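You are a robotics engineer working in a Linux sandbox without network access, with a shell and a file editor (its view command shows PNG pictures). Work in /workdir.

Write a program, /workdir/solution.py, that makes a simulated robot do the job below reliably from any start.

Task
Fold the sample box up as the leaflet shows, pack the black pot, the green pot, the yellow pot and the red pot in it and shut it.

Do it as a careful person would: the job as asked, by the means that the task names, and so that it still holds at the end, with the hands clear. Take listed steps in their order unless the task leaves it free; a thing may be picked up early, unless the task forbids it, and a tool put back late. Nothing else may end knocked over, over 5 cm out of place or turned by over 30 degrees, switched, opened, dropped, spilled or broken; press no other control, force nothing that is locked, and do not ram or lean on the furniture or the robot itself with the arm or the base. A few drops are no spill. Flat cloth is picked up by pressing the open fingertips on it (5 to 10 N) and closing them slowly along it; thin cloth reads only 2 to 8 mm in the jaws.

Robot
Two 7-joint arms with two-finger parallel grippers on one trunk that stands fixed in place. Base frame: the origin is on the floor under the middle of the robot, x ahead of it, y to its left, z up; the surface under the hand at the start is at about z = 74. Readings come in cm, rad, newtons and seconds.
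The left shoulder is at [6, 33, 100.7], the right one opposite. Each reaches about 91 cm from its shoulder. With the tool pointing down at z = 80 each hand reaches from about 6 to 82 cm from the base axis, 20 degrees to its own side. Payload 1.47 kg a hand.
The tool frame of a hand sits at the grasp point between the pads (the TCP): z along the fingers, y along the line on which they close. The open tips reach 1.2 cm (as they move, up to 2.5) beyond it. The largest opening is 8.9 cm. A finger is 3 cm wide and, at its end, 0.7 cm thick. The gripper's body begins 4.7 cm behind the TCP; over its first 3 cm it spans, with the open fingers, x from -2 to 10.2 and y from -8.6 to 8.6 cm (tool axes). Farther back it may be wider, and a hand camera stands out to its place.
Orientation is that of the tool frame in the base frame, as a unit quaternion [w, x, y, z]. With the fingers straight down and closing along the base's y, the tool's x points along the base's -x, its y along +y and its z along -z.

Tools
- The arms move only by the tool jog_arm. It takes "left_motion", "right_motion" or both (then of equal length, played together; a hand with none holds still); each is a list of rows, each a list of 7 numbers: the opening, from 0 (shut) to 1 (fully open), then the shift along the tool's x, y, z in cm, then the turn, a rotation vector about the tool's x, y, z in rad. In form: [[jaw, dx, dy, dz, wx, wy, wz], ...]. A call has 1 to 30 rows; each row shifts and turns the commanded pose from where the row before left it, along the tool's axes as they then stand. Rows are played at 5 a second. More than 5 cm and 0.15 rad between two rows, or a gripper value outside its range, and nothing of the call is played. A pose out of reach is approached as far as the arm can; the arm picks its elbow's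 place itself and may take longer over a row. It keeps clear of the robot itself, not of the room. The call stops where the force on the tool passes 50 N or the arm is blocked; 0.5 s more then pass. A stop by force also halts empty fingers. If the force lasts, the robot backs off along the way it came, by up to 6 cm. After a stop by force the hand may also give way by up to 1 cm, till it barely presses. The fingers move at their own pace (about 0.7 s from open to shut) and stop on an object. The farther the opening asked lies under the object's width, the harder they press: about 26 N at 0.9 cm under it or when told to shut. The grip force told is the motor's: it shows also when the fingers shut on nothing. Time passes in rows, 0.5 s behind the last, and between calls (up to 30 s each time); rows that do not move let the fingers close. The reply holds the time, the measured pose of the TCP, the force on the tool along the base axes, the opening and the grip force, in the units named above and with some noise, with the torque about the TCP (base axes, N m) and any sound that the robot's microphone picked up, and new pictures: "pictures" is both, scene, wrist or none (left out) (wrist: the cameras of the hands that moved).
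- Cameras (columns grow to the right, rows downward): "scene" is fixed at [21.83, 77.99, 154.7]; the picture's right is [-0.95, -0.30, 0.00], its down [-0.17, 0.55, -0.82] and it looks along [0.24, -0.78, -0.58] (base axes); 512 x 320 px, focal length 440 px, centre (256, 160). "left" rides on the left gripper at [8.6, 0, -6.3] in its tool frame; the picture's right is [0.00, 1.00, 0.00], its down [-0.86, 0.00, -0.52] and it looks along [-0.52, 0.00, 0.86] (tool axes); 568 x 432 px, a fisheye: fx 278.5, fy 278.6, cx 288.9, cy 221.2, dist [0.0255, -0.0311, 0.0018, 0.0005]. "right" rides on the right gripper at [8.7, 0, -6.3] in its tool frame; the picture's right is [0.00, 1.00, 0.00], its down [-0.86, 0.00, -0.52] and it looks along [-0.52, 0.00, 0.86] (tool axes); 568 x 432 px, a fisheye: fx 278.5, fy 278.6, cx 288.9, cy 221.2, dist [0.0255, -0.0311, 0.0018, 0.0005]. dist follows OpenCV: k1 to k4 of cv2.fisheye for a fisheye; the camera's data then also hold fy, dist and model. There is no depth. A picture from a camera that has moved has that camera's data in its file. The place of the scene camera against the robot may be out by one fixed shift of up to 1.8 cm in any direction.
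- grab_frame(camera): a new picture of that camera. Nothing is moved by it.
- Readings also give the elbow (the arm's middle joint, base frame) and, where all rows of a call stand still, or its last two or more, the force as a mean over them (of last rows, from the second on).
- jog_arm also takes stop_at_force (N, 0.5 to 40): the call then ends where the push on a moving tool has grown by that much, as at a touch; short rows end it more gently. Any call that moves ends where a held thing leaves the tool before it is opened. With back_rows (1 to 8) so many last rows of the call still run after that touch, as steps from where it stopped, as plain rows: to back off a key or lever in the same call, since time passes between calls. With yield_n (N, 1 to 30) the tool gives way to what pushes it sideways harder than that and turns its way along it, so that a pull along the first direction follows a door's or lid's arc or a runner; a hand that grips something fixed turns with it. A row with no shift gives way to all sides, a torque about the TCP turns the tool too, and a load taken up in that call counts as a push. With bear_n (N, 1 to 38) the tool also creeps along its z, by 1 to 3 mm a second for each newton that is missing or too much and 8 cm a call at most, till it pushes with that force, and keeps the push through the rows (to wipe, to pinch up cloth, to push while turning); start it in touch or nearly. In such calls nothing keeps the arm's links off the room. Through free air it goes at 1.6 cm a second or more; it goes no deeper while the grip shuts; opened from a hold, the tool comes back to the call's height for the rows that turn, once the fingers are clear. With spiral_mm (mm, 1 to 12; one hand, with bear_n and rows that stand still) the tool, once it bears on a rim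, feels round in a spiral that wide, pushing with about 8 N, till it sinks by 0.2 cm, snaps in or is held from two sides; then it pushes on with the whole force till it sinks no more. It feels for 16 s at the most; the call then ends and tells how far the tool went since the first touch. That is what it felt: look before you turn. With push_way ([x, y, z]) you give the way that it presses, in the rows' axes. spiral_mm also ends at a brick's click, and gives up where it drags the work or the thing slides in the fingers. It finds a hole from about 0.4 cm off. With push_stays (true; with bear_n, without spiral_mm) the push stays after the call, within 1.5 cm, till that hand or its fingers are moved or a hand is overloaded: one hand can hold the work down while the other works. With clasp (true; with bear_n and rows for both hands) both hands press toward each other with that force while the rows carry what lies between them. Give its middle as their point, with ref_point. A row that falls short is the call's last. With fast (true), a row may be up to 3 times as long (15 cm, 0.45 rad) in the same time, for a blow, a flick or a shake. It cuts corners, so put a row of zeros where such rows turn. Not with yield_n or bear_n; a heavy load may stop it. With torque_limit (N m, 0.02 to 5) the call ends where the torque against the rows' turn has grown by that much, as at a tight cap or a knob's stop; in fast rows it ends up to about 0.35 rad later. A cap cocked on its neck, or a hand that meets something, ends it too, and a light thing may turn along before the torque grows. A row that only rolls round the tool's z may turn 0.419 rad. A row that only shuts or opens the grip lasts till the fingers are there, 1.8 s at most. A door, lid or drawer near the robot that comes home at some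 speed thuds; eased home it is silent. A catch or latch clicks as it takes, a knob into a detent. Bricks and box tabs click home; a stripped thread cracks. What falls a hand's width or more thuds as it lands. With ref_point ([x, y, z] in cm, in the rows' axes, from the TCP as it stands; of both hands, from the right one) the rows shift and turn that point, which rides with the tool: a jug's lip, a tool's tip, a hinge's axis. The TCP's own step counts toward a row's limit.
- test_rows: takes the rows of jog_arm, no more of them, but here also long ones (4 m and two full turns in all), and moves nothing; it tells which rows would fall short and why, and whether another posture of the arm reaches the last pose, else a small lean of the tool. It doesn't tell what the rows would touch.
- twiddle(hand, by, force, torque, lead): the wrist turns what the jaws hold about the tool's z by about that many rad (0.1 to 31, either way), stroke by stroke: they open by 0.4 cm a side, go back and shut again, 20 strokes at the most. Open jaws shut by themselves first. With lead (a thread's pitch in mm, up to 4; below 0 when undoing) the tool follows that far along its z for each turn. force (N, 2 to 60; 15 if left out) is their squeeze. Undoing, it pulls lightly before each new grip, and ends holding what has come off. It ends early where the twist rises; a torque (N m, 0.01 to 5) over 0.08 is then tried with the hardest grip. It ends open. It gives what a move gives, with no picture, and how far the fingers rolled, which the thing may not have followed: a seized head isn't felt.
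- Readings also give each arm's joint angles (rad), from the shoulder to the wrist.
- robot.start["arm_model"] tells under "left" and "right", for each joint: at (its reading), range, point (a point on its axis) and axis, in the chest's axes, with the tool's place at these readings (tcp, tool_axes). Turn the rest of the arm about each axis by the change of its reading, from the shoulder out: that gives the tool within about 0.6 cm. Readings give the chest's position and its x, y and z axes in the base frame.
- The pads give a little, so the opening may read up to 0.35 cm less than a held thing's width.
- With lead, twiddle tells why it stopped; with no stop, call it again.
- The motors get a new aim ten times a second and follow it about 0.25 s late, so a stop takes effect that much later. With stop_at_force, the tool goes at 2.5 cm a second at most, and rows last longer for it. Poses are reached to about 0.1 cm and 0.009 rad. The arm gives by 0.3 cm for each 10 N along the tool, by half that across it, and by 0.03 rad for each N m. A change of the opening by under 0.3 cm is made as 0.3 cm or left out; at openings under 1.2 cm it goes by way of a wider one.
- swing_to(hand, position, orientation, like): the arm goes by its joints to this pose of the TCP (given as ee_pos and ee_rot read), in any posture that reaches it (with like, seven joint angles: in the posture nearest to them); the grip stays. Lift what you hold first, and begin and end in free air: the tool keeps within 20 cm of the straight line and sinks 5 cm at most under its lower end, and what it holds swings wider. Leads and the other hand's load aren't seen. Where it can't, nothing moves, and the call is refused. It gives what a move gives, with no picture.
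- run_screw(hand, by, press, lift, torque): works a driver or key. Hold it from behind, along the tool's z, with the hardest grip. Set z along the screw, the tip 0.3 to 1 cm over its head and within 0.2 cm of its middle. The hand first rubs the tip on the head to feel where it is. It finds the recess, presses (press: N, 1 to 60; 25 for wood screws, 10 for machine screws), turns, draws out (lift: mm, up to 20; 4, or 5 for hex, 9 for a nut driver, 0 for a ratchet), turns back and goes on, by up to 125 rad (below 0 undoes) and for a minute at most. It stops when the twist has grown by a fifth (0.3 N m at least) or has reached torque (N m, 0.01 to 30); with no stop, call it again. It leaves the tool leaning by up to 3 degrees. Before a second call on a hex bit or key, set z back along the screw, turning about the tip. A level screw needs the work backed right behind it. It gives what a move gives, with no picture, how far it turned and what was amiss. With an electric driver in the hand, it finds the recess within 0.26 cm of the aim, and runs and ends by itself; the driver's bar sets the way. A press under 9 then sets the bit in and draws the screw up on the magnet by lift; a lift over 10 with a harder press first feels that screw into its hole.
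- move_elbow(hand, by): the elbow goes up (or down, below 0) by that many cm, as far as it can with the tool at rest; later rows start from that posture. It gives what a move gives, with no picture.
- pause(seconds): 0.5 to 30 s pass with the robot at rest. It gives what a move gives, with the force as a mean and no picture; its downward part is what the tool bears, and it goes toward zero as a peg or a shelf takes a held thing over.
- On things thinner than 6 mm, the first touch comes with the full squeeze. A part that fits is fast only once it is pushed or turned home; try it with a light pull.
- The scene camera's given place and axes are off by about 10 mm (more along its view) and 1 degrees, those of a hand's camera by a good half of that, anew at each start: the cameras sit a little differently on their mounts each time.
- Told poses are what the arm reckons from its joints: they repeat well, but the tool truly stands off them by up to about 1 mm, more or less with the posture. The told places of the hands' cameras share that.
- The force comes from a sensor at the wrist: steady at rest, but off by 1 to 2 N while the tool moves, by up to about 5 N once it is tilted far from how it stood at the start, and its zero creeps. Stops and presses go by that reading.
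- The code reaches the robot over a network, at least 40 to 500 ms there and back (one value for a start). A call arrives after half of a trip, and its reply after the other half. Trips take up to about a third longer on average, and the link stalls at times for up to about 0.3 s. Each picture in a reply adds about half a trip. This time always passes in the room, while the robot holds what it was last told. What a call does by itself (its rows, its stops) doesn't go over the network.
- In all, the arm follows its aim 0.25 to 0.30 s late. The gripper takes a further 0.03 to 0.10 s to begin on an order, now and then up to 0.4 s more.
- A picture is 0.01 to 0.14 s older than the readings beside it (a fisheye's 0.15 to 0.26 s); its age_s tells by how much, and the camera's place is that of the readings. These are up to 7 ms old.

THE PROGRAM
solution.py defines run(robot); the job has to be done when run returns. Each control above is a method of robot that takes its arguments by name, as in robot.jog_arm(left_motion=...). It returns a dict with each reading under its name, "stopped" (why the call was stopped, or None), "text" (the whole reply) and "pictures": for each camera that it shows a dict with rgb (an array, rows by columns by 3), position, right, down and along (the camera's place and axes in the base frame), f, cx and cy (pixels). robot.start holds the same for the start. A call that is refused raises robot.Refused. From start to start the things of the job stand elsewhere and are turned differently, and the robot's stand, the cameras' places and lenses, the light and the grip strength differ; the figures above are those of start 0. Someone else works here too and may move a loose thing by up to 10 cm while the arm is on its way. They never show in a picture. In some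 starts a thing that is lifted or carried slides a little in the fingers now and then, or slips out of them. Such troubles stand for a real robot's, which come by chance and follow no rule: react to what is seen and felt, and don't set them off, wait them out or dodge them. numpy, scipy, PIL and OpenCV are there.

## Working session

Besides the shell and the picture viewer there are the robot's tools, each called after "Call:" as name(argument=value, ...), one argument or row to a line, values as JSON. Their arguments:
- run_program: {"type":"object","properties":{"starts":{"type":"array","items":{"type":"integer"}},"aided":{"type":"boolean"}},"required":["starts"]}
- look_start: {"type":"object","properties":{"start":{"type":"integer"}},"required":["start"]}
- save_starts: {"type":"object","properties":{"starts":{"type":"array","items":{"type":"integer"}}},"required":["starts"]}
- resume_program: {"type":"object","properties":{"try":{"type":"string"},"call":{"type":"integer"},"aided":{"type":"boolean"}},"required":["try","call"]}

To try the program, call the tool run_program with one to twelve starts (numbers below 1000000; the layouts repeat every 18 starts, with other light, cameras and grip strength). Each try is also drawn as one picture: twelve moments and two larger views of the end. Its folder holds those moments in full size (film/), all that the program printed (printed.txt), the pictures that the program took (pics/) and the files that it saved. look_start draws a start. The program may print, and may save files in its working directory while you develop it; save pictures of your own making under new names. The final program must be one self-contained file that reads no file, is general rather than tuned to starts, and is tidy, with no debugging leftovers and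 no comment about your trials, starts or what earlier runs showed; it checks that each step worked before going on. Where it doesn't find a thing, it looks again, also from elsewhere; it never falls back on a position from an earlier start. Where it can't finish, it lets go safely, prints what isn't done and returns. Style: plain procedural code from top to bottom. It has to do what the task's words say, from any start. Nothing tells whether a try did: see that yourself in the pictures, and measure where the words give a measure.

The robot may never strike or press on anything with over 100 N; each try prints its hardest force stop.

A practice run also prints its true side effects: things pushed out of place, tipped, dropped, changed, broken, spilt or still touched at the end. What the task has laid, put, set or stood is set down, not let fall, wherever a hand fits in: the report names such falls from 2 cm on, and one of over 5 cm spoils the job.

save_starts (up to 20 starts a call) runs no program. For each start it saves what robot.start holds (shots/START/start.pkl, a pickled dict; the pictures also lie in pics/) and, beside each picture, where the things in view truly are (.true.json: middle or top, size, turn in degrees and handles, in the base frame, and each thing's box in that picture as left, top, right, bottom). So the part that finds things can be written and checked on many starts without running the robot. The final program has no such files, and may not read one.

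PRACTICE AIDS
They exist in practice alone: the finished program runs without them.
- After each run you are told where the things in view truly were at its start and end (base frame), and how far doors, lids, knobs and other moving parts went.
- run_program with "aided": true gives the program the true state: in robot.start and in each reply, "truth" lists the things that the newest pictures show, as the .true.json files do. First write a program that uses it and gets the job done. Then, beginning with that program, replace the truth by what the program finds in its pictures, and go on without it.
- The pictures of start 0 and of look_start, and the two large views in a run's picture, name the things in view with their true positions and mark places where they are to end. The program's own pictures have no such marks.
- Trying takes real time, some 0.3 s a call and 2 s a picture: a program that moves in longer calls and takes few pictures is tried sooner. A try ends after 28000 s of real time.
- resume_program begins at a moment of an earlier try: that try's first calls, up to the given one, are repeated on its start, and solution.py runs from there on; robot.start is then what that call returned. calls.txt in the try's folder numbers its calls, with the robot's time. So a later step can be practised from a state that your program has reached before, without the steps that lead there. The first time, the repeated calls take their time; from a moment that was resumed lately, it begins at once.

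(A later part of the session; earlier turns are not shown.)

```bash
cd /workdir && cat src/c_look.py src/e_pots.py src/f_run.py
```

```text
# ------------------------------------------------------------ finding things

def arm(end):
    """The hand on the lid's side (LID) or on the front wall's side (FRONT)."""
    return HANDS[0] if end * now["mirror"] > 0 else HANDS[1]


def lid_is_up():
    return now["angles"]["back wall"] > 10


def go_to_lookouts(x, lean, spread):
    """Lift both hands clear of the card and take them, apart, to where they see the box."""
    crowded = tip(arm(LID))[1] - tip(arm(FRONT))[1] < 25
    paths = {}
    for end in (LID, FRONT):
        hand = arm(end)
        high = lid_is_up() and end == LID
        rise = max(0.0, (24 if high else 11) - tip(hand)[2])
        paths[hand] = [shifted(hand, rise * Z), shifted(hand, [0, 8 * end * crowded, rise], 0.0),
                       pose([x, 5 + (15 + spread) * end, 24 if high else 19], stance(0, lean))]
    travel(paths)
    for hand in HANDS:
        straighten(hand)


def unsettled():
    """The folds that may have sprung or been pushed since the last look."""
    angles = now["angles"]
    locked = angles["inner wall"] > 85
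    return [name for name, (parent, *_) in PANELS.items()
            if parent and max(angles[name], angles[parent]) > 10
            and not (locked and (name in FRONT_PANELS or name.endswith("front ear")))]


def locate(views, doubtful=()):
    """Bring the places of box and pots and the folds up to date; tell whether the pictures bear them out."""
    before = now["place"], dict(now["angles"])
    for reach in (40, 10, 10):
        place, _ = search_box(views, now["place"][2] + np.arange(-reach, reach + 1, 5))
        if np.abs((place - now["place"]) / [0.8, 0.8, 6]).max() < 1:
            break
        now["place"] = place
    for first in range(0, len(doubtful), 2):
        pair = doubtful[first:first + 2]
        ranges = [(now["angles"][name], *range(-40 if name.endswith("ear") else 0, 101, 10)) for name in pair]
        choose_folds(views, [dict(zip(pair, angles)) for angles in product(*ranges)])
    count, share = fit_box(views, list(dict.fromkeys([*doubtful, *unsettled()])))
    if count < 240 or share < 0.7:
        now["place"], now["angles"] = before
        return False
    now["seen"] = find_pots(views)
    now["pots"].update(now["seen"])
    return True


def look(doubtful=()):
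    for x, spread, names in ((-5.5, 0, doubtful), (-3, -3, [*doubtful, *unsettled()]), (-8, 4, unsettled())):
        if attempt(go_to_lookouts, x, -10, spread) and locate(snap(*HANDS), names):
            return
    need(False, "the box was not found")


def look_for_pots():
    """Look ahead, from where the folds are seen too poorly to be judged, until all pots have been found."""
    missing, angles = set(COLOURS), dict(now["angles"])
    for x, spread in ((8, 0), (3, 10), (8, -3), (-2, 0), (8, 16)):
        if attempt(go_to_lookouts, x, -25, spread) and locate(snap(*HANDS)):
            missing -= set(now["seen"])
        now["angles"] = dict(angles)
        if not missing:
            return
    need(False, f"these pots were not found: {', '.join(missing)}")


def feel_table():
    """Take the table's height from a touch on the floor of the blank."""
    hand = arm(FRONT)
    go_to_lookouts(-2, -10, 4)
    travel({hand: [pose([0, -4, 15], stance()), pose([0, -4, 3], stance())]})
    need(play({hand: [pose([0, -4, -3], stance())]}, step=0.25, stop_at_force=4), "the table was not felt")
    now["table"] += tip(hand)[2] - CARD
    travel({hand: [shifted(hand, 15 * Z)]})


def survey_views(x, y, z, camera, lean):
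    middle = (now["place"][0], np.clip(now["place"][1], -8, 8), 0)
    travel({arm(end): [pose([x, y * end, z], stance(camera * end, lean), place=middle)] for end in (LID, FRONT)})
    return snap(*HANDS)


def survey():
    """Find the blank, the table's height and near edge, and how the cameras sit on the hands."""
    for end in (LID, FRONT):
        swing(arm(end), pose([-5, 26 * end, 30], stance(60 * end)))
    for x in (0, -6, 5, 0):
        views = survey_views(x, 20, 28, 90, 0)
        place, match = search_box(views, range(-180, 180, 5))
        if match < 0.35:
            continue
        now["mirror"] = 1 if cos(place[2]) > 0 else -1
        now["place"] = np.array([place[0], place[1], (place[2] + 90) % 180 - 90])
        views += survey_views(8, 16, 22, 0, -25)
        feel_table()
        views += survey_views(0, 16, 13, 45, 0)
        now["mounts"] = {hand: np.zeros(6) for hand in HANDS}
        count, share = fit_box(views, calibrate=True)
        if count > 500 and share > 0.9:
            now["bare table"] = find_table(views)
            now["edge"] = MAP_X[np.argmax(now["bare table"].sum(axis=1) * CELL > 15), 0]
            now["pots"] = find_pots(views)
            return
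    need(False, "the blank was not found")


# ------------------------------------------------- the pots and the work place

def outlines(names=PANELS):
    return [np.array(PANELS[name][3], np.float32) for name in names]


def gap(point, polygons):
    """The distance of a point in the box frame from the nearest of the polygons (below 0 inside)."""
    return min(-cv2.pointPolygonTest(polygon, (float(point[0]), float(point[1])), True) for polygon in polygons)


def pot_stance(bearing, lean):
    return turn(bearing * Z) @ stance(0, lean)


def at_pot(spot, height, axes, opening):
    """The aim that has the pads round the cap of a pot that stands, or hangs so high, over a spot."""
    position, axes, _ = pose([spot[0], spot[1], height + 1.85], axes, POT_WIDTH, offset=(0, 0, -1.15))
    return position, axes, opening


def pot_hand(colour):
    return "left" if now["pots"][colour][1] > 0 else "right"


def from_shoulder(hand, points):
    """The level way from a hand's shoulder to points in the base frame."""
    return (points - now["arm model"][hand]["point"][0]) * [1, 1, 0]


def choose_grip(colour, hand, target):
    """The bearing that keeps the fingers clear of a pot's neighbours, and the lean.

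    The wrist leans back to keep the camera clear of what stands behind, and to reach far pots and targets.
    """
    pot = now["pots"][colour]
    others = [to_box(other) for name, other in now["pots"].items() if name != colour]
    walls = outlines(["floor", "lid"])
    stretch = np.linalg.norm(from_shoulder(hand, np.array([pot, target])), axis=1).max()
    lean = np.interp(max(pot[0] - now["edge"] - 32, stretch - 67), [0, 5], [0, -25])
    outward = from_shoulder(hand, pot) @ box_frame()[1]
    best = None
    for bearing in range(-90, 91, 15):
        fingers = [to_box(pot) + turn(bearing * Z) @ [x, y, 0] for x in (-1.5, 0, 1.5) for y in (-4.3, -3, 3, 4.3)]
        room = min([np.linalg.norm(finger - other) - 2 for finger in fingers for other in others]
                   + [gap(finger, walls) for finger in fingers] + [0.7])
        cost = abs(bearing - np.degrees(np.arctan2(outward[1], outward[0])) / 2) - 200 * room
        best = min(best or (cost, bearing), (cost, bearing))
    return best[1], lean


def pick_pot(colour, target):
    """Look at a pot from close above and grip it for the way to a target; give the hand and how it stands."""
    hand = pot_hand(colour)
    end = LID if hand == arm(LID) else FRONT
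    travel({arm(-end): [pose([-2, -24 * end + 4, 24], stance(0, -10))]})
    for _ in range(3):
        bearing, lean = choose_grip(colour, hand, target)
        spot, axes = to_box(now["pots"][colour]), pot_stance(bearing, lean)
        high = max(9.0, tip(hand)[2] - 0.7)
        travel({hand: [at_pot(spot, high, axes, 6.0), at_pot(spot, 9, axes, 6.0)]})
        seen = find_pots(snap(hand))
        need(colour in seen, f"the {colour} pot was not where it had been")
        now["pots"].update(seen)
        if np.linalg.norm(to_box(seen[colour]) - spot) < 0.8:
            break
    spot = to_box(now["pots"][colour])
    move({hand: [at_pot(spot, 3, axes, 6.0)]}, step=2, dwell=1)
    move({hand: [at_pot(spot, 0, axes, 6.0)]}, step=0.5, dwell=1, stop_at_force=6)
    move({hand: [shifted(hand, opening=2.9)]}, dwell=3)
    need(3.4 < reading(hand, "grip_width") < 4.4, f"the {colour} pot was not caught")
    now["holding"] = hand
    return hand, spot, bearing, lean


def carry(hand, path):
    move({hand: path}, step=2.5, dwell=1)
    need(reading(hand, "grip_width") > 3.4, "the pot slipped out of the fingers")


def set_down(hand):
    """Lower the held pot until it stands, and let it go."""
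    idle = force(hand)[2]
    play({hand: [shifted(hand, (1.3 - tip(hand)[2]) * Z)]}, step=0.4, dwell=2, stop_at_force=5)
    for _ in range(30):
        if force(hand)[2] - idle < 2 and tip(hand)[2] > 0:
            play({hand: [shifted(hand, -0.2 * Z)]}, dwell=2)
    play({hand: [shifted(hand, opening=4.9)]}, dwell=3)
    now["holding"] = None
    play({hand: [shifted(hand, 8 * Z)]}, step=2)


def packed(pot):
    x, y, _ = to_box(pot)
    return abs(x) < 6.2 and abs(y) < 6.2


def pack_pot(colour):
    """Carry a pot low over the table, clear of the lid, and over the far side into a free corner."""
    inside = [to_box(pot) for pot in now["pots"].values() if packed(pot)]
    slot = max(SLOTS, key=lambda slot: min([np.linalg.norm(slot - pot) for pot in inside] + [5]))
    beside = np.array([17, slot[1], 0])
    hand, spot, bearing, lean = pick_pot(colour, to_base(beside))
    taken, axes = pot_stance(bearing, lean), pot_stance(0, lean)
    lane = max(spot[0], beside[0] - 0.12 * lean)
    carry(hand, [at_pot(spot, 3.2, taken, 2.9), at_pot([lane, spot[1]], 3.2, taken, 2.9),
                 at_pot(beside, 3.2, axes, 2.9), at_pot(beside - 3 * X, 6.6, axes, 2.9)])
    carry(hand, [at_pot(slot, 6.6, axes, 2.9), at_pot(slot, 5.5, axes, 2.9)])
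    set_down(hand)


def pack_pots():
    for _ in range(3 * len(COLOURS)):
        look_for_pots()
        left = [colour for colour in COLOURS if not packed(now["pots"][colour])]
        if not left:
            return
        attempt(pack_pot, left[0])
    need(False, "not all pots are in the box")


def standing_sides():
    return [side for side, name in SIDES.items() if now["angles"][f"{name} side"] > 70]


def room_needed(goal):
    """The places that the blank passes on its way to a goal, each with the outlines that must stay free."""
    room = [(place, outlines()) for place in np.linspace(now["place"], goal, 6)[1:]] + [(goal, SIDE_LANES + END_LANES)]
    return room if standing_sides() else room + [(now["place"], SIDE_LANES)]


def in_the_way(goal):
    margin = 2.3 if goal is now["place"] else 3.0
    return [colour for colour, pot in now["pots"].items()
            if not packed(pot) and min(gap(to_box(pot, place), shapes) for place, shapes in room_needed(goal)) < margin]


def put_aside(colour, goal):
    """Stand a pot on the nearest bare spot where it is in nobody's way."""
    bare = cv2.erode(now["bare table"], disc(3.0))
    spots = np.array([(now["edge"] + x, y, now["table"]) for x in range(8, 38) for y in range(-42, 43)])
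    spots = spots[(value_at(bare, spots) > 0) & (np.linalg.norm(from_shoulder(pot_hand(colour), spots), axis=1) < 75)]
    for spot in spots[np.argsort(np.linalg.norm(spots - now["pots"][colour], axis=1))]:
        if (all(np.linalg.norm(spot - pot) > 7.5 for name, pot in now["pots"].items() if name != colour)
                and min(gap(to_box(spot, place), shapes) for place, shapes in room_needed(goal)) > 4):
            hand, start, bearing, lean = pick_pot(colour, spot)
            carry(hand, [at_pot(point, 3.2, pot_stance(bearing, lean), 2.9) for point in (start, to_box(spot))])
            return set_down(hand)
    need(False, f"there is no room for the {colour} pot")


def slide_box(goal):
    """Take the box by a standing side and slide it over the table."""
    hand, side, park = arm(FRONT), standing_sides()[0], np.array([-2, 26, 24])
    grip = np.array([side * (8.15 + 3.5 * cos(now["angles"][f"{SIDES[side]} side"])), 0, 2.5])
    travel({arm(LID): [pose(park, stance(0, -10))]})
    come_down({hand: pose(grip, stance(90), 3.5)})
    move({hand: [pose(grip, stance(90))]}, dwell=3)
    need(reading(hand, "grip_width") > 0.1, "the side was not caught")
    places = np.linspace(now["place"], goal, 9)
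    move({hand: [pose(grip + 0.1 * Z, stance(90), place=place) for place in places],
          arm(LID): [pose(park, stance(0, -10), place=place) for place in places]}, step=1.2, dwell=2)
    now["pots"] = {colour: to_base(to_box(pot), goal) if packed(pot) else pot for colour, pot in now["pots"].items()}
    now["place"] = np.array(goal)
    move({hand: [shifted(hand, opening=3.5)]}, dwell=3)


def best_distance():
    """How far from the robot the box is best worked on: clear of the table's edge and of the robot's body."""
    return max(now["edge"] + 14.3, NEAREST_BOX)


def well_placed():
    x, y, yaw = now["place"]
    within = best_distance() - 1 < x < min(best_distance() + 3, now["edge"] + 21)
    return within and -13 < y * now["mirror"] < 1 and abs(yaw) < 7


def make_room():
    """Clear the pots out of the way and, once a side stands, bring the box to where both hands reach all of it."""
    goals = [(best_distance() + x, y * now["mirror"], 0.0) for x in (0, 1) for y in (-6, -4, -8, -2, -10)]
    for _ in range(12):
        look_for_pots()
        goal = min([now["place"]] * bool(well_placed()) + goals, key=lambda goal: len(in_the_way(goal)))
        if in_the_way(goal):
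            attempt(put_aside, in_the_way(goal)[0], goal)
        elif goal is now["place"] or not standing_sides():
            return
        else:
            attempt(slide_box, goal)
    need(False, "the box could not be brought within reach")


# -------------------------------------------------------------------- the job

def let_go():
    """Free the hands of what they hold and lift them, the one that pins the card last."""
    for hand in HANDS:
        take_stock(hand)
    if now["holding"] and reading(now["holding"], "grip_width") > 3.4:
        set_down(now["holding"])
    now["holding"] = None
    for hand in sorted(HANDS, key=lambda hand: force(hand)[2]):
        if reading(hand, "grip_width") > 0.1:
            play({hand: [shifted(hand, opening=6.5)]}, dwell=3)
        play({hand: [shifted(hand, max(0.0, 11 - tip(hand)[2]) * Z)]}, step=2)


def attempt(step, *arguments):
    """Try a step once; tell whether it ran to its end."""
    try:
        step(*arguments)
        return True
    except (RuntimeError, now["robot"].Refused) as trouble:
        print(f"{step.__name__}: {trouble}")
        let_go()
        return False


def work(goals, step, *arguments):
    """Repeat a step until the pictures show the folds named in goals at about these angles."""
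    for tries in range(5):
        if not well_placed() or in_the_way(now["place"]):
            make_room()
        ran = attempt(step, *arguments)
        look(list(goals))
        if (ran or tries) and all(now["angles"][name] >= angle - 1.5 * tries for name, angle in goals.items()):
            return
    need(False, f"could not fold the {', '.join(goals)}")


def find_blank():
    need(attempt(survey) or attempt(survey), "the blank was not found")
    look()


def fold_walls():
    for side in (-1, 1) if now["place"][0] > NEAREST_BOX + 3 else (1, -1):
        work({f"{SIDES[side]} side": 84.5}, fold_side, side)
    for end in (LID, FRONT):
        work({f"{name} {ENDS[end]} ear": 75 for name in SIDES.values()}, fold_ears, end)
    work({"front wall": 85, "inner wall": 85}, fold_front)


def fold_lid():
    for side, name in SIDES.items():
        work({f"{name} wing": 89}, fold_wing, side)
    work({"flap": 52}, fold_flap)
    work({"back wall": 20}, raise_lid)


def shut_box():
    look(["back wall", "lid"])
    work({"back wall": 84, "lid": 84}, shut_lid)


def run(robot):
    now.update(robot=robot, reply=robot.start, clicks=0, holding=None, table=74.0, mirror=1,
               place=np.array([45.0, 0.0, 0.0]), angles=dict.fromkeys(PANELS, 0.0),
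               mounts={hand: np.zeros(6) for hand in HANDS})
    now["arm model"] = robot.start["arm_model"]
    now["aim"] = {hand: (*tool_pose(hand), 0.0) for hand in HANDS}
    stages = [find_blank, fold_walls, fold_lid, pack_pots, shut_box]
    for done, stage in enumerate(stages):
        try:
            stage()
        except Exception as trouble:
            print(f"Gave up: {trouble}")
            print("Not done:", ", ".join(left.__name__.replace("_", " ") for left in stages[done:]))
            with suppress(robot.Refused):
                let_go()
            return
    print("The box is folded, packed and shut.")
```

```bash
cd /workdir && cat src/d_fold.py; cat dev_tail.py
```

```text
# ------------------------------------------------------------------- folding

def come_down(targets):
    """Take each hand to over its aim, then down to it, feeling for anything in the way."""
    for hand, (position, axes, opening) in targets.items():
        travel({hand: [(position + max(0.0, now["table"] + 11.5 - position[2]) * Z, axes, opening)]})
    move({hand: [aim] for hand, aim in targets.items()}, step=0.5, dwell=1, stop_at_force=8)


def press(hand, point, axes, load, idle):
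    """Press the shut fingertips on a point, step by step up to a load, and leave them so."""
    depth = 0.5 * load
    for _ in range(5):
        move({hand: [touching(point - give(hand, depth * Z), axes)]}, step=0.35, dwell=2)
        short = load - (force(hand)[2] - idle)
        if short < 4:
            return
        depth += 0.75 * min(short, 0.6 * load)
    need(short < load / 2, "the card was not felt under the fingers")


def hold_down(holder, x, y, axes, others, load=25.0):
    """Pin the card to the table at (x, y) while the other hand comes down to its aim."""
    point = np.array([x, y, CARD])
    come_down({**others, holder: touching(point + 1.2 * Z, axes)})
    press(holder, point, axes, load, force(holder)[2])


def hold_floor(end):
    """Pin the floor with the hand of that end, leaning out of the other hand's way."""
    hold_down(arm(end), 0, 4 * end, stance(90 * end, 0, 20 * end), {}, 30)


def feel_edge(hand, crease, out, width, axes):
    """Find a flat panel's edge from just off the table, then slide the fingertips down it to the table.

    Gives the crease's place as the fingertips find it, and the force that is read in free air.
    """
    def at(reach, height, load=0 * Z):
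        return touching(crease + reach * out + height * Z - give(hand, load), axes, -out)

    descent = [at(width - 1.5, height) for height in (1.0, 0.7, 0.5, 0.35)]
    move({hand: descent + [at(width - 1.5, CARD, load * Z) for load in (3, 6)]}, step=1, dwell=2)
    top, reach = tip(hand)[2], width
    wanted = level = top - 0.15 - 0.03 * out[0]
    for _ in range(6):
        move({hand: [shifted(hand, out + Z), at(width + 0.7, top + 0.6)]
              + [at(width + 0.7, level + above) for above in (0.45, 0.25, 0.1, 0)]}, step=1, dwell=2)
        if abs(tip(hand)[2] - wanted) > 0.06:
            level += wanted - tip(hand)[2]
            move({hand: [at(width + 0.7, level)]}, dwell=2)
        idle = force(hand)
        move({hand: [at(reach + 0.2, level)] + [at(reach - 0.2, level, load * out) for load in (0, 3, 6)]},
             step=0.5, dwell=2)
        miss, push = (tip(hand) - crease) @ out - 1.5 - width, force(hand) - idle
        stuck_on_table, over_the_edge = miss > 0.4, push[2] > max(2, push @ out)
        if not stuck_on_table and not over_the_edge:
            if push @ out > 3:
                move({hand: [at(width + miss, level - down, out) for down in (0, 0, 0.08, 0.16, 0.22)]}, dwell=2)
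                return crease + miss * out + tip(hand)[2] * Z, idle
            reach = max(reach - 0.2, width - 0.4)
        change = 0.06 if stuck_on_table or wanted < top - 0.26 else -0.05
        wanted, level = wanted + change, level + change
    need(False, "the panel's edge was not felt")


def lift_edge(hand, crease, out, width, axes):
    """Raise a flat panel: press against its edge and carry the edge up round the crease by friction."""
    def at(reach, height, load=0 * Z):
        return touching(felt + reach * out + height * Z - give(hand, load), axes, -out)

    for _ in range(3):
        felt, idle = feel_edge(hand, crease, out, width, axes)
        move({hand: [at(width, 0, 12 * out), at(width, 0, EDGE_PUSH * out)]}, dwell=2)
        extra = give(hand, np.clip(EDGE_PUSH - (force(hand) - idle) @ out, -6, 10) * out) @ out
        arc = []
        for a in (0, 0, *range(2, 36, 2), *range(36, 55, 3)):
            along, back = cos(a) * out + sin(a) * Z, sin(a) * out - cos(a) * Z
            load = np.interp(a, [0, 25, 54], [EDGE_PUSH, 16.5, 7]) * along + min(4, a / 4) * back
            arc.append(at(width * cos(a) - extra * (1 - a / 54), width * sin(a) - min(0.3, a / 30), load))
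        move({hand: arc}, dwell=2)
        raised = (force(hand) - idle) @ out > 1.5
        move({hand: [at(reach, width * sin(54) - 0.6) for reach in (0.8 * width, width + 0.5)]}, step=1.5)
        if raised:
            return
    need(False, "the panel's edge slipped off the fingers")


def push_up(hand, crease, out, width, axes):
    """From under a raised panel's edge, push it nearly upright."""
    start = [touching(crease + (width + 0.5) * out + height * Z, axes, -out) for height in (3, 0.7, 0.7)]
    arc = [touching(crease + width * cos(a) * out + max(0.7, width * sin(a) - 1.4) * Z - give(hand, 5 * out),
                    axes, -out) for a in np.linspace(22, 80, 11)]
    move({hand: start + arc}, step=1.5)


def on_back(hand, crease, out, radius, angle, axes, load=0.0):
    """The aim that puts the fingertips on the back of a panel that stands at an angle."""
    along, back = cos(angle) * out + sin(angle) * Z, sin(angle) * out - cos(angle) * Z
    return touching(crease + CARD / 2 * (Z + back) + radius * along - give(hand, load * back), axes, -back)


def fold_panel(name, end, holding, stance_at, lift_y, push_y, beyond, seconds):
    """Fold a panel so far beyond its place that it springs back to it, while the other hand holds the card."""
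    hand = arm(end)
    _, distance, out, outline = PANELS[name]
    width = (np.array(outline) @ out[:2]).max() - distance
    lifted, pushed, radius = distance * out + lift_y * Y, distance * out + push_y * Y, 0.71 * width
    if now["angles"][name] < 14:
        start = touching(lifted + (width - 1.5) * out + 2.2 * Z, stance_at(0), -out)
        hold_down(arm(-end), *holding, {hand: start}, HOLD_PUSH)
        lift_edge(hand, lifted, out, width, stance_at(0))
        now["angles"][name] = 24.0
    else:
        start = touching(pushed + (width + 0.7) * out + 3 * Z, stance_at(80), -out)
        hold_down(arm(-end), *holding, {hand: start}, HOLD_PUSH)
    push_up(hand, pushed, out, width, stance_at(80))
    arc = np.linspace(90, beyond, 13)
    loads = 5 + 0.3 * np.maximum(arc - 130, 0) * name.endswith("side")
    move({hand: [on_back(hand, pushed, out, radius, a, stance_at(a), load) for a, load in zip(arc, loads)]}, dwell=2)
    now["angles"][name] = 0.64 * (beyond - 17)
    wait(seconds)
    move({hand: [on_back(hand, pushed, out, radius, a, stance_at(a)) for a in np.arange(beyond - 20, 55, -20)]})


def fold_inward(name, side, end, middle, aside, beyond, seconds):
    """Fold a near or far panel; the two hands keep to their own sides of its middle."""
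    def stance_at(angle):
        return stance(0, np.interp(angle, [0, 80, 120], [0, 8 * (side < 0), 10 * side]), 17 * end * (angle > 0))

    x, axes = (7, stance(0, 10, -20 * end)) if side < 0 else (-3, stance(90 * end, 0, -21 * end))
    fold_panel(name, end, (x, middle - 2 * end, axes), stance_at, middle, middle + aside * end, beyond, seconds)


def fold_side(side):
    name = f"{SIDES[side]} side"
    again = now["angles"][name] > 75
    fold_inward(name, side, FRONT, 0, 6, 149 if again else 147, 30 if again else 20)
    now["angles"][name] = 87.0


def fold_wing(side):
    fold_inward(f"{SIDES[side]} wing", side, LID, 23, 3.5, 164 if side < 0 else 162, 3)


def fold_flap():
    """The flap is left springy, so that it will bear on the front wall and keep the lid shut."""
    fold_panel("flap", LID, (0, 20, stance(0, 0, -20)), lambda angle: stance(90), 0, 0, 120, 0.5)


def square_side(hand, side, y, axes):
    """Push a side that was drawn outward upright again."""
    def at(x, z):
        return touching([side * x, y, z], axes, -side * X)
    move({hand: [at(10.5, 7.5), at(10.5, 5.5), at(10.5, 3.5), at(9.5, 3.5), at(8.8, 3.5), at(8.3, 3.5)]
          + [at(8.0, 3.5)] * 3 + [at(9.5, 3.5), at(9.5, 7.5)]})


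def fold_ears(end):
    """Swing the ears at one end inward with a fingertip, round their upright creases."""
    hand = arm(end)
    hold_floor(-end)
    for side in (1, -1):
        name = f"{SIDES[side]} {ENDS[end]} ear"
        if now["angles"][name] > 75:
            continue
        arc = []
        for a in (min(-45, now["angles"][name] - 33), -20, *np.linspace(0, 166, 17)):
            along, back = np.array([-side * sin(a), end * cos(a), 0]), np.array([side * cos(a), end * sin(a), 0])
            axes = stance(0, -10 * side * np.clip((a - 70) / 60, 0, 1), 10 * end)
            clear = CARD / 2 + np.abs(back @ axes) @ [1.5, 0.5, 0]
            arc.append(pose(np.array([8.15 * side, 8.32 * end, 0.9]) + 3.6 * along + clear * back, axes))
        come_down({hand: arc[0]})
        move({hand: arc[1:]}, dwell=12)
        move({hand: arc[-3:-10:-2] + [arc[-10]]})
        move({hand: [shifted(hand, 6.5 * Z)]})
        now["angles"][name] = 90.0
    for side in (-1, 1):
        square_side(hand, side, 6 * end, stance(0, 0, 15 * end))


def on_inner_wall(wall, top, total, reach):
    """A point on the back of the inner wall, for the angles of the front wall, the wall top and all three."""
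    def along(angle):
        return np.array([0, -cos(angle), sin(angle)])
    return (np.array([0, -8.65, CARD / 2]) + 5.1 * along(wall) + 0.68 * along(wall + top)
            + reach * along(total) + CARD / 2 * along(total - 90))


def front_stands_at(*angles):
    now["angles"].update(zip(FRONT_PANELS, angles))


def at_front(hand, y, z, load=(0, 0, 0)):
    return touching(np.array([0, y, z]) - give(hand, np.array(load, float)), stance(-90), Y)


def raise_front(hand):
    """Lift the inner wall and push it over, so that it draws the front wall up."""
    if now["angles"]["inner wall"] < 14:
        come_down({hand: at_front(hand, -17.6, 2.2)})
        lift_edge(hand, -14.15 * Y, -Y, 5.05, stance(-90))
        front_stands_at(0, 3, 21)
    else:
        come_down({hand: at_front(hand, -19.8, 3)})
    arc = []
    for total in range(20, 189, 8):
        wall, top = np.interp(total, [50, 90, 165], [0, 32, 90]), np.interp(total, [20, 60], [0, 12])
        _, y, z = on_inner_wall(wall, top, total, 4.72 if total < 90 else 3.2) - 1.5 * Z * (total < 90)
        arc.append(at_front(hand, y, max(0.7, z), (0, -4 * sin(total) - 2 * (total < 50), 4 * max(0, -cos(total)))))
    move({hand: [at_front(hand, -19.6, 0.7)] * 2}, step=1.5)
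    move({hand: arc}, dwell=2)
    front_stands_at(47, 11, 30)
    move({hand: [arc[-4], arc[-7], arc[-10], at_front(hand, -15, 8)]}, step=2)


def astride_front(total):
    """The aim that has one finger on the inner wall's back, at that angle, and the other outside the front wall.

    Toward the end the finger goes down to the wall's foot, which would else wedge itself against the floor.
    """
    wall, top = np.interp(total, [88, 165], [47, 90]), np.interp(total, [88, 165, 270], [11, 30, 62])
    _, y, z = on_inner_wall(wall, top, total, np.interp(total, [205, 240], [3.2, 5.2]))
    lean = np.clip(0.85 * (240 - total), 0, 30)
    opening = min(7.5, (y - np.interp(total, [55, 150, 175], [-22, -13, -8.9])) / cos(lean))
    offset = [0, -opening / 2 - np.interp(total, [160, 200], [0.45, 0]), 0]
    return pose([4, y, max(z + 0.3, 1.0)], turn(lean * X) @ stance(0, 15), opening, offset)


def roll_front(hand):
    """Roll the inner wall over between the open jaws, until it hangs inside the ears."""
    rolled = now["angles"]["front wall"] > 80
    position, axes, opening = astride_front(55)
    travel({hand: [(position + 12 * Z, axes, opening)]})
    straighten(hand, ELBOW_OUT, 0.2)
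    come_down({hand: (*astride_front(270)[:2], 4.0) if rolled else astride_front(55)})
    if not rolled:
        front_stands_at(50, 30, 70)
        for first, last in ((60, 150), (155, 185), (190, 215), (220, 235), (240, 250)):
            squeeze({hand: [astride_front(total) for total in range(first, last + 1, 5)]}, step=1.5, dwell=2)


def pinch_front(hand):
    """Pinch the doubled wall flat at its foot; the jaws rise as they shut, to draw the tabs off the floor."""
    position, axes, _ = astride_front(270)
    for _ in range(3):
        strokes = [(0, 2.4), (0.1, 1.9), (0.2, 1.4), (0.4, 0.3)]
        squeeze({hand: [(position + rise * Z, axes, opening) for rise, opening in strokes]}, dwell=3)
        if reading(hand, "grip_width") < 1.12:
            return
        squeeze({hand: [shifted(hand, opening=2.4)]}, dwell=2)
    need(False, "the doubled wall could not be pinched flat")


def lock_front(hand, helper):
    """While one hand keeps the wall pinched, the other presses its tabs into the floor's slots."""
    top, axes = np.array([-6, -8.3, 5.5]), stance(90, -12)
    move({helper: [shifted(helper, 7 * Z), touching([-6, 0, 7.2], axes), touching(top + 1.6 * Z, axes)]}, dwell=2)
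    move({helper: [touching(top + 0.7 * Z, axes)]}, step=1, dwell=2)
    idle = force(helper)[2]
    for load in (28, 32, 34, 36):
        latched = now["clicks"] >= 2
        press(helper, top, axes, load, idle)
        if latched:
            break
        for opening in (1.3, 0.7):
            squeeze({hand: [shifted(hand, opening=opening)]}, dwell=4)
    move({hand: [shifted(hand, opening=4.0)]}, dwell=3)
    move({helper: [touching(top + 1.6 * Z, axes), touching([-6, 0, 7.2], axes), touching([-6, 4, 11], axes)]})
    move({hand: [shifted(hand, 9 * Z, 7.0)]})


def fold_front():
    hand, helper = arm(FRONT), arm(LID)
    hold_floor(LID)
    if now["angles"]["front wall"] < 30:
        raise_front(hand)
    roll_front(hand)
    pinch_front(hand)
    lock_front(hand, helper)
    need(now["clicks"] >= 2, "the tabs did not click home")
    front_stands_at(90, 90, 90)


def behind_lid(angle):
    """The aim that puts the upright fingers behind the end of the lid, which stands at that angle."""
    return touching([0, 8.66 + 21.4 * cos(angle), 21.4 * sin(angle) - 2.35], stance(90), -Y)


def lid_slope():
    return now["angles"]["back wall"] + 0.76 * now["angles"]["lid"]


def get_behind_lid(hand):
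    """Bring the fingers down behind the raised lid; give the angle at which they are."""
    angle = lid_slope() - 2
    position, axes, _ = behind_lid(angle)
    position = position + 4 * box_frame()[1] @ Y
    over = np.array([*position[:2], max(position[2] + 12, tool_pose(hand)[0][2])])
    travel({hand: [(over, axes, 0.0), (position, axes, 0.0)]})
    return angle


def raise_lid():
    """Pull the lid up by its flap, so that the back wall's crease gives and not the lid's."""
    hand, start = arm(LID), max(0.0, lid_slope())

    def grip(angle, opening=0.0, reach=1.8):
        slope = np.interp(angle, [0, 45, 75], [68, 113, 122])
        radius = 21.41 + 0.15 * (angle > start)
        end = np.array([0, 8.66 + radius * cos(angle), CARD / 2 + radius * sin(angle)])
        return pose(end + reach * (cos(slope) * Y + sin(slope) * Z), stance(0, 0, 90 - slope), opening)

    hold_down(arm(FRONT), 0, -1, stance(-90, 0, -15), {})
    travel({hand: [grip(start, 3.5, 11), grip(start, 3.5, 6)]})
    move({hand: [grip(start, 3.5)]}, step=0.5, stop_at_force=8)
    move({hand: [grip(start)]}, dwell=2)
    need(reading(hand, "grip_width") > 0.1, "the flap was not caught")
    now["angles"]["back wall"] = 24.0
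    move({hand: [grip(a) for a in np.linspace(start, 75, 26)]}, dwell=2)
    need(reading(hand, "grip_width") > 0.1, "the flap slipped out of the fingers")
    move({hand: [grip(a) for a in np.linspace(75, 35, 10)]}, dwell=2)
    move({hand: [grip(35, 3.5)] * 3 + [grip(35, 3.5, 7)]})
    move({hand: [behind_lid(a) for a in np.arange(get_behind_lid(hand), 97, 4)]})
    now["angles"]["back wall"] = 31.0
    move({hand: [behind_lid(a) for a in range(90, 29, -10)]})
    move({hand: [shifted(hand, [0, 4, 6])]})


def on_lid(angle, reach, lean=15.0, wall=90.0):
    """The aim that puts the fingertips on the lid's top when the lid is that far from shut."""
    back = np.array([0, sin(angle), cos(angle)])
    hinge = np.array([0, 8.66 + 5.1 * cos(wall), CARD / 2 + 5.1 * sin(wall)])
    point = hinge + reach * np.array([0, -cos(angle), sin(angle)]) + CARD / 2 * back
    return touching(point, stance(90, 0, lean), -back)


def before_box(y, z, lean=10.0):
    return touching([0, y, z], stance(-90, 0, -lean), Y)


def bring_lid_over(hand, helper):
    """Push the lid over until the flap hangs just above the front wall.

    A lid that is bent already is pushed low down, so that the back wall rises before the wings come down.
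    """
    wall, bend = now["angles"]["back wall"], now["angles"]["lid"]
    if bend < 20:
        travel({helper: [before_box(-22, 12)]})
        move({hand: [behind_lid(a) for a in np.arange(min(90, get_behind_lid(hand)), 93, 4)]})
        path = [on_lid(a, np.interp(a, [25, 80], [10.5, 13.8]), np.interp(a, [50, 80], [15, 0]))
                for a in range(80, 24, -5)]
    else:
        come_down({helper: before_box(-9.6, 2.5, 25)})
        move({helper: [before_box(-8.9, 2.5, 25)]})
        stages = np.linspace([180 - wall - bend, wall], [28, 90], 12)
        path = [on_lid(a, 4, max(15, a - 65), wall) for a, wall in stages] + [on_lid(25, 10.5)]
        behind = path[0][0] + 3 * box_frame()[1] @ Y
        travel({hand: [(behind + height * box_frame()[1] @ [0, 0.5, 1], *path[0][1:]) for height in (16, 0)]})
    now["angles"].update({"back wall": 50.0, "lid": 45.0})
    move({hand: path}, step=1, dwell=2, stop_at_force=12)
    move({helper: [shifted(helper, -4 * Y), before_box(-15, 13)]})


def tuck_flap(hand, helper):
    """Stroke the flap down and in over the front wall, and lower the lid until the wall keeps the flap in."""
    travel({helper: [before_box(-9.7, 13)]})
    push = [(-9.7, 7.6), (-9.2, 7.5), (-8.6, 6.9), (-8, 6.4), (-7.5, 6.1), (-7.2, 6)]
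    move({helper: [before_box(y, z) for y, z in push]}, step=0.5, dwell=2)
    angles = (23, 21, 19, 17, 15, 14, 13, 12, 11, 10, 9, 8, 7)
    move({hand: [on_lid(a, 10.5) for a in angles],
          helper: [before_box(np.interp(a, [7, 11, 16], [-8.3, -7.55, -7.2]), 6) for a in angles]},
         dwell=2, stop_at_force=12)
    move({helper: [before_box(-9, 6.5), before_box(-13, 9), before_box(-22, 12)]})


def shut_lid():
    """Tuck the lid in, press it home and give it time to spring up, should it not hold."""
    hand, helper = arm(LID), arm(FRONT)
    if now["angles"]["back wall"] + now["angles"]["lid"] < 165:
        bring_lid_over(hand, helper)
        tuck_flap(hand, helper)
    else:
        travel({hand: [on_lid(45, 14), on_lid(22, 11.5)]})
    idle = force(hand)[2]
    move({hand: [on_lid(a, 11.5) for a in (7, 4, 2, 0, -1.5)]}, step=0.5, dwell=2, stop_at_force=12)
    now["angles"].update({"back wall": 90.0, "lid": 90.0, "flap": 90.0})
    for angle in (-3, -4, -5, -6):
        move({hand: [on_lid(angle, 11.5)]}, dwell=2)
        if force(hand)[2] - idle > 4:
            break
    wait(20)
    move({hand: [shifted(hand, Z), shifted(hand, 8 * Z)]}, step=1)
    wait(12)
# ======================= development wrapper (not part of the final program)
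import sys as _sys, pickle as _pk, copy as _cp, time as _tm, traceback as _tb
_LOG=[]; _OUT=[]; _real_print=print
_AB={'right side':'sR','left side':'sL','right front ear':'eRF','left front ear':'eLF','right back ear':'eRB','left back ear':'eLB','front wall':'fw','wall top':'wt','inner wall':'iw','back wall':'bw','lid':'lid','lid flap':'flap','right lid wing':'wR','left lid wing':'wL'}
def _note(*a): _OUT.append(' '.join(str(x) for x in a))
def print(*a): _note('PRINT',*a); _real_print(*a)
def _tag():
    f=_sys._getframe(2); names=[]
    while f and f.f_code.co_name not in ('run','_run'):
        if f.f_code.co_name not in ('play','<listcomp>','call','do_job') and not f.f_code.co_name.startswith('_'): names.append(f.f_code.co_name)
        f=f.f_back
    return '.'.join(names[::-1][-3:])
def _truth(r):
    T=r.get('truth') or []; H={t['name'][11:]:t['now'] for t in T if 'now' in t}
    s=' '.join(f'{a}={H[n]:.0f}' for n,a in _AB.items() if n in H and abs(H[n])>.7)
    for t in T:
        if t['name']=='sample box': s+=f" box={t['centre'][:2]},{t['yaw']}"
    return s
def _snapshot(): return _cp.deepcopy({k:v for k,v in now.items() if k not in ('robot','reply')})
class _Robot:
    def __init__(s,r): s.r=r; s.start=r.start; s.Refused=r.Refused; s.n=0
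    def __getattr__(s,name):
        def call(**kw):
            tag=_tag(); s.n+=1
            try: r=getattr(s.r,name)(**kw)
            except s.r.Refused as e: _note(s.n,tag,'REFUSED',e); raise
            _LOG.append(dict(n=s.n,tag=tag,name=name,kw=kw,r=dict(r),now=_snapshot()))
            if name=='grab_frame':
                if r.get('truth'): _note(s.n,tag,'TRUE',_truth(r))
                return r
            old=now['reply']; now['reply']=r; t=f"{s.n} t={r['clock']} {tag}"
            for h in HANDS:
                if h+'_motion' in kw or kw.get('hand')==h:
                    t+=f" | {h[0]} tip={np.round(tip(h),2).tolist()} e={np.round(tool_pose(h)[0]-now['aim'][h][0],1).tolist()} F={np.round(force(h),1).tolist()} w={r[h+'_grip_width']} q={np.round(r[h+'_joint angles'],1).tolist()}"
            if r['stopped']: t+=' STOP '+str(r['stopped'])[:110]
            for l in r['text'].split('\n'):
                if not l.startswith(('left_','right_','chest','clock','stopped in','stops so far')) and 'joints allow' not in l: t+=' ## '+l
            _note(t); now['reply']=old
            return r
        return call
_fit_box=fit_box
def fit_box(*a,**k):
    t=_tm.time(); q=_fit_box(*a,**k)
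    _note('   FIT',np.round(now['place'],2).tolist(),q[0],round(q[1],2),' '.join(f"{''.join(w[0] for w in n.split()) if ' ' in n else n}={v:.0f}" for n,v in now['angles'].items() if abs(v)>1.5),f'{_tm.time()-t:.1f}s', {h:np.round(m,2).tolist() for h,m in now['mounts'].items()} if k.get('calibrate') else '')
    return q
_run=run
def run(robot):
    rb=_Robot(robot)
    try:
        if 'RESUME' in globals():
            L=_pk.load(open(RESUME[0],'rb')); e=[l for l in L if l['n']==RESUME[1]][0]
            now.update(e['now']); now.update(robot=rb,reply=[l for l in L if l['n']<=RESUME[1] and l['name']!='grab_frame'][-1]['r']); rb.n=RESUME[1]
            RESUME[2](rb)
        else:
            if '_GOALS' not in globals() or _prelude(rb): _run(rb)
    finally:
        _pk.dump(_LOG,open('log.pkl','wb')); open('out.txt','w').write('\n'.join(_OUT))
```

Call:
run_program(
  starts=[360,362,368,374,376,365,366,369,370,371,363,377],
  aided=true,
)

```text
start 360: the program ran to its end; ended at 879 s after 353 calls; force stops 0; side effects: none; picture: runs/078_start360/film.png
truly, at the start (base frame, cm): sample box middle [45.7, -18.4, 74.1], turned -165.0 degrees; black pot middle [66.4, -24.6, 75.2], turned 146.0 degrees; sample box inside top [45.8, -18.6, 74.3], turned -165.0 degrees; green pot middle [64.5, 5.4, 75.2], turned -21.0 degrees; yellow pot middle [66.0, -0.9, 75.2], turned -92.0 degrees; red pot middle [62.6, -13.9, 75.2], turned -84.0 degrees; sample box inner wall middle [41.3, -2.1, 74.1], turned to -0.0 degrees (shut 90.0, open 0.0); sample box right side middle [35.4, -21.2, 74.1], turned to -0.0 degrees (shut 90.0, open 0.0); sample box wall top middle [42.0, -4.8, 74.1], turned to -0.0 degrees (shut 90.0, open 0.0); sample box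 right back ear middle [38.3, -32.0, 74.1], turned to 0.0 degrees (shut 90.0, open 0.0); sample box back wall middle [48.7, -29.3, 74.1], turned to -0.0 degrees (shut 90.0, open 0.0); sample box left front ear middle [53.1, -4.8, 74.1], turned to -0.0 degrees (shut 90.0, open 0.0); sample box front wall middle [42.8, -7.6, 74.1], turned to -0.0 degrees (shut 90.0, open 0.0); sample box right front ear middle [32.5, -10.4, 74.1], turned to -0.0 degrees (shut 90.0, open 0.0); sample box left side middle [56.1, -15.6, 74.1], turned to -0.0 degrees (shut 90.0, open 0.0); sample box right lid wing middle [42.2, -42.5, 74.1], turned to 0.0 degrees (shut 90.0, open 0.0)
truly, at the end (base frame, cm): sample box inside top [44.2, 5.9, 74.3], turned -180.0 degrees; sample box wall top middle [44.2, 14.4, 79.3], turned to 88.0 degrees (shut 90.0, open 0.0); sample box front wall middle [44.2, 14.7, 76.7], turned to 89.4 degrees (shut 90.0, open 0.0); sample box inner wall middle [44.2, 14.0, 76.8], turned to 91.2 degrees (shut 90.0, open 0.0); sample box lid flap middle [44.2, 13.5, 76.5], turned to 85.1 degrees (shut 90.0, open 0.0); sample box lid middle [44.2, 5.3, 78.9], turned to 94.6 degrees (shut 90.0, open 0.0); sample box right lid wing middle [36.7, 5.5, 76.9], turned to 93.5 degrees (shut 90.0, open 0.0); sample box right side middle [36.1, 6.0, 76.7], turned to 89.7 degrees (shut 90.0, open 0.0); sample box left lid wing middle [51.8, 5.6, 76.9], turned to 94.9 degrees (shut 90.0, open 0.0); sample box left side middle [52.4, 6.1, 76.7], turned to 89.7 degrees (shut 90.0, open 0.0); sample box back wall middle [44.3, -2.7, 76.7], turned to 87.7 degrees (shut 90.0, open 0.0)
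truly, parts that move: sample box inner wall turns from 90 (shut) to 0 (open) degrees: -0 at the start, -0 to 130.7 on the way, 91.2 at the end; sample box right side turns from 90 (shut) to 0 (open) degrees: -0 at the start, -0.1 to 144 on the way, 89.7 at the end; sample box wall top turns from 90 (shut) to 0 (open) degrees: -0 at the start, -0 to 89.9 on the way, 88 at the end; sample box right back ear turns from 90 (shut) to 0 (open) degrees: 0 at the start, -21.8 to 164.3 on the way, 91.5 at the end; sample box back wall turns from 90 (shut) to 0 (open) degrees: -0 at the start, -0.9 to 90.5 on the way, 87.7 at the end; sample box left front ear turns from 90 (shut) to 0 (open) degrees: -0 at the start, -25.9 to 162.6 on the way, 89.6 at the end; sample box front wall turns from 90 (shut) to 0 (open) degrees: -0 at the start, -0 to 90.5 on the way, 89.4 at the end; sample box right front ear turns from 90 (shut) to 0 (open) degrees: -0 at the start, -21.8 to 163.6 on the way, 89.6 at the end
put_aside: the red pot was not caught
The box is folded, packed and shut.

start 362: the program ran to its end; ended at 899 s after 368 calls; force stops 0; side effects: none; picture: runs/078_start362/film.png
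truly, at the start (base frame, cm): sample box middle [46.2, -13.4, 74.1], turned 0.0 degrees; black pot middle [69.9, -6.7, 75.2], turned -136.0 degrees; sample box inside top [46.2, -13.3, 74.3], turned 0.0 degrees; green pot middle [63.2, -4.7, 75.2], turned 101.0 degrees; yellow pot middle [64.3, -19.2, 75.2], turned -63.0 degrees; red pot middle [73.7, -26.8, 75.2], turned -101.0 degrees; sample box lid middle [46.3, 8.5, 74.1], turned to 0.0 degrees (shut 90.0, open 0.0); sample box lid flap middle [46.3, 18.7, 74.1], turned to 0.0 degrees (shut 90.0, open 0.0); sample box left lid wing middle [36.6, 8.9, 74.1], turned to 0.0 degrees (shut 90.0, open 0.0); sample box right lid wing middle [56.0, 8.8, 74.1], turned to 0.0 degrees (shut 90.0, open 0.0); sample box back wall middle [46.3, -2.2, 74.1], turned to -0.0 degrees (shut 90.0, open 0.0); sample box left back ear middle [35.6, -2.2, 74.1], turned to 0.0 degrees (shut 90.0, open 0.0); sample box left front ear middle [35.5, -24.7, 74.1], turned to -0.0 degrees (shut 90.0, open 0.0); sample box right back ear middle [57.0, -2.3, 74.1], turned to 0.0 degrees (shut 90.0, open 0.0); sample box front wall middle [46.2, -24.7, 74.1], turned to -0.0 degrees (shut 90.0, open 0.0); sample box wall top middle [46.2, -27.5, 74.1], turned to -0.0 degrees (shut 90.0, open 0.0)
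truly, at the end (base frame, cm): sample box middle [49.1, -5.9, 74.1], turned 0.0 degrees; sample box inside top [49.1, -5.7, 74.3], turned 0.0 degrees; sample box wall top middle [49.1, -14.3, 79.3], turned to 87.9 degrees (shut 90.0, open 0.0); sample box front wall middle [49.1, -14.6, 76.7], turned to 89.4 degrees (shut 90.0, open 0.0); sample box inner wall middle [49.1, -13.9, 76.8], turned to 91.3 degrees (shut 90.0, open 0.0); sample box lid flap middle [49.1, -13.4, 76.5], turned to 85.1 degrees (shut 90.0, open 0.0); sample box lid middle [49.1, -5.2, 78.9], turned to 94.6 degrees (shut 90.0, open 0.0); sample box left lid wing middle [41.6, -5.5, 76.9], turned to 96.8 degrees (shut 90.0, open 0.0); sample box left side middle [40.9, -5.9, 76.7], turned to 89.7 degrees (shut 90.0, open 0.0); sample box right lid wing middle [56.6, -5.5, 76.9], turned to 94.9 degrees (shut 90.0, open 0.0); sample box right side middle [57.3, -5.9, 76.7], turned to 89.7 degrees (shut 90.0, open 0.0); sample box back wall middle [49.1, 2.8, 76.7], turned to 87.7 degrees (shut 90.0, open 0.0)
truly, parts that move: sample box lid turns from 90 (shut) to 0 (open) degrees: 0 at the start, -0.3 to 94.6 on the way, 94.6 at the end; sample box lid flap turns from 90 (shut) to 0 (open) degrees: 0 at the start, 0 to 121.7 on the way, 85.1 at the end; sample box left lid wing turns from 90 (shut) to 0 (open) degrees: 0 at the start, -0.1 to 168.6 on the way, 96.8 at the end; sample box right lid wing turns from 90 (shut) to 0 (open) degrees: 0 at the start, 0 to 165.4 on the way, 94.9 at the end; sample box back wall turns from 90 (shut) to 0 (open) degrees: -0 at the start, -0.8 to 90.5 on the way, 87.7 at the end; sample box left back ear turns from 90 (shut) to 0 (open) degrees: 0 at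 the start, -26 to 164.1 on the way, 91.3 at the end; sample box left front ear turns from 90 (shut) to 0 (open) degrees: -0 at the start, -26 to 163.4 on the way, 89.6 at the end; sample box right back ear turns from 90 (shut) to 0 (open) degrees: 0 at the start, -27.9 to 162.5 on the way, 90.5 at the end
The box is folded, packed and shut.

start 368: the program ran to its end; ended at 919 s after 362 calls; force stops 0; side effects: none; picture: runs/078_start368/film.png
truly, at the start (base frame, cm): sample box middle [53.3, -1.5, 74.1], turned -5.0 degrees; black pot middle [71.9, 27.8, 75.2], turned 73.0 degrees; sample box inside top [53.3, -1.4, 74.3], turned -5.0 degrees; green pot middle [72.4, 18.6, 75.2], turned 83.0 degrees; yellow pot middle [70.5, 11.5, 75.2], turned -153.0 degrees; red pot middle [72.0, -6.2, 75.2], turned 126.0 degrees; sample box front wall middle [52.3, -12.7, 74.1], turned to -0.0 degrees (shut 90.0, open 0.0); sample box wall top middle [52.1, -15.6, 74.1], turned to -0.0 degrees (shut 90.0, open 0.0); sample box inner wall middle [51.8, -18.4, 74.1], turned to -0.0 degrees (shut 90.0, open 0.0); sample box right front ear middle [63.0, -13.7, 74.1], turned to -0.0 degrees (shut 90.0, open 0.0); sample box right side middle [64.0, -2.4, 74.1], turned to -0.0 degrees (shut 90.0, open 0.0); sample box left front ear middle [41.7, -11.8, 74.1], turned to -0.0 degrees (shut 90.0, open 0.0); sample box lid flap middle [56.0, 30.5, 74.1], turned to 0.0 degrees (shut 90.0, open 0.0); sample box left side middle [42.6, -0.6, 74.1], turned to -0.0 degrees (shut 90.0, open 0.0); sample box lid middle [55.2, 20.3, 74.1], turned to 0.0 degrees (shut 90.0, open 0.0); sample box left lid wing middle [45.5, 21.5, 74.1], turned to 0.0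 degrees (shut 90.0, open 0.0)
truly, at the end (base frame, cm): sample box inside top [49.1, -5.8, 74.3], turned -1.0 degrees; sample box wall top middle [49.0, -14.3, 79.3], turned to 87.9 degrees (shut 90.0, open 0.0); sample box front wall middle [49.0, -14.7, 76.7], turned to 89.4 degrees (shut 90.0, open 0.0); sample box inner wall middle [49.0, -13.9, 76.8], turned to 91.3 degrees (shut 90.0, open 0.0); sample box lid flap middle [49.0, -13.5, 76.5], turned to 85.2 degrees (shut 90.0, open 0.0); sample box lid middle [49.2, -5.3, 78.9], turned to 94.6 degrees (shut 90.0, open 0.0); sample box left lid wing middle [41.6, -5.4, 76.9], turned to 93.7 degrees (shut 90.0, open 0.0); sample box left side middle [41.0, -5.9, 76.7], turned to 89.7 degrees (shut 90.0, open 0.0); sample box right lid wing middle [56.7, -5.6, 76.9], turned to 95.0 degrees (shut 90.0, open 0.0); sample box right side middle [57.3, -6.1, 76.7], turned to 89.7 degrees (shut 90.0, open 0.0); sample box back wall middle [49.3, 2.8, 76.7], turned to 87.7 degrees (shut 90.0, open 0.0)
truly, parts that move: sample box front wall turns from 90 (shut) to 0 (open) degrees: -0 at the start, -0.1 to 90.5 on the way, 89.4 at the end; sample box wall top turns from 90 (shut) to 0 (open) degrees: -0 at the start, -0.1 to 89.7 on the way, 87.9 at the end; sample box inner wall turns from 90 (shut) to 0 (open) degrees: -0 at the start, -0 to 128 on the way, 91.3 at the end; sample box right front ear turns from 90 (shut) to 0 (open) degrees: -0 at the start, -27.9 to 162.8 on the way, 89.6 at the end; sample box right side turns from 90 (shut) to 0 (open) degrees: -0 at the start, -0 to 146.5 on the way, 89.7 at the end; sample box left front ear turns from 90 (shut) to 0 (open) degrees: -0 at the start,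 -18.7 to 163.8 on the way, 89.6 at the end; sample box lid flap turns from 90 (shut) to 0 (open) degrees: 0 at the start, 0 to 120.8 on the way, 85.2 at the end; sample box left side turns from 90 (shut) to 0 (open) degrees: -0 at the start, -0.1 to 142.8 on the way, 89.7 at the end
pack_pot: the green pot was not caught
The box is folded, packed and shut.

start 374: the program ran to its end; ended at 945 s after 371 calls; force stops 0; side effects: none; picture: runs/078_start374/film.png
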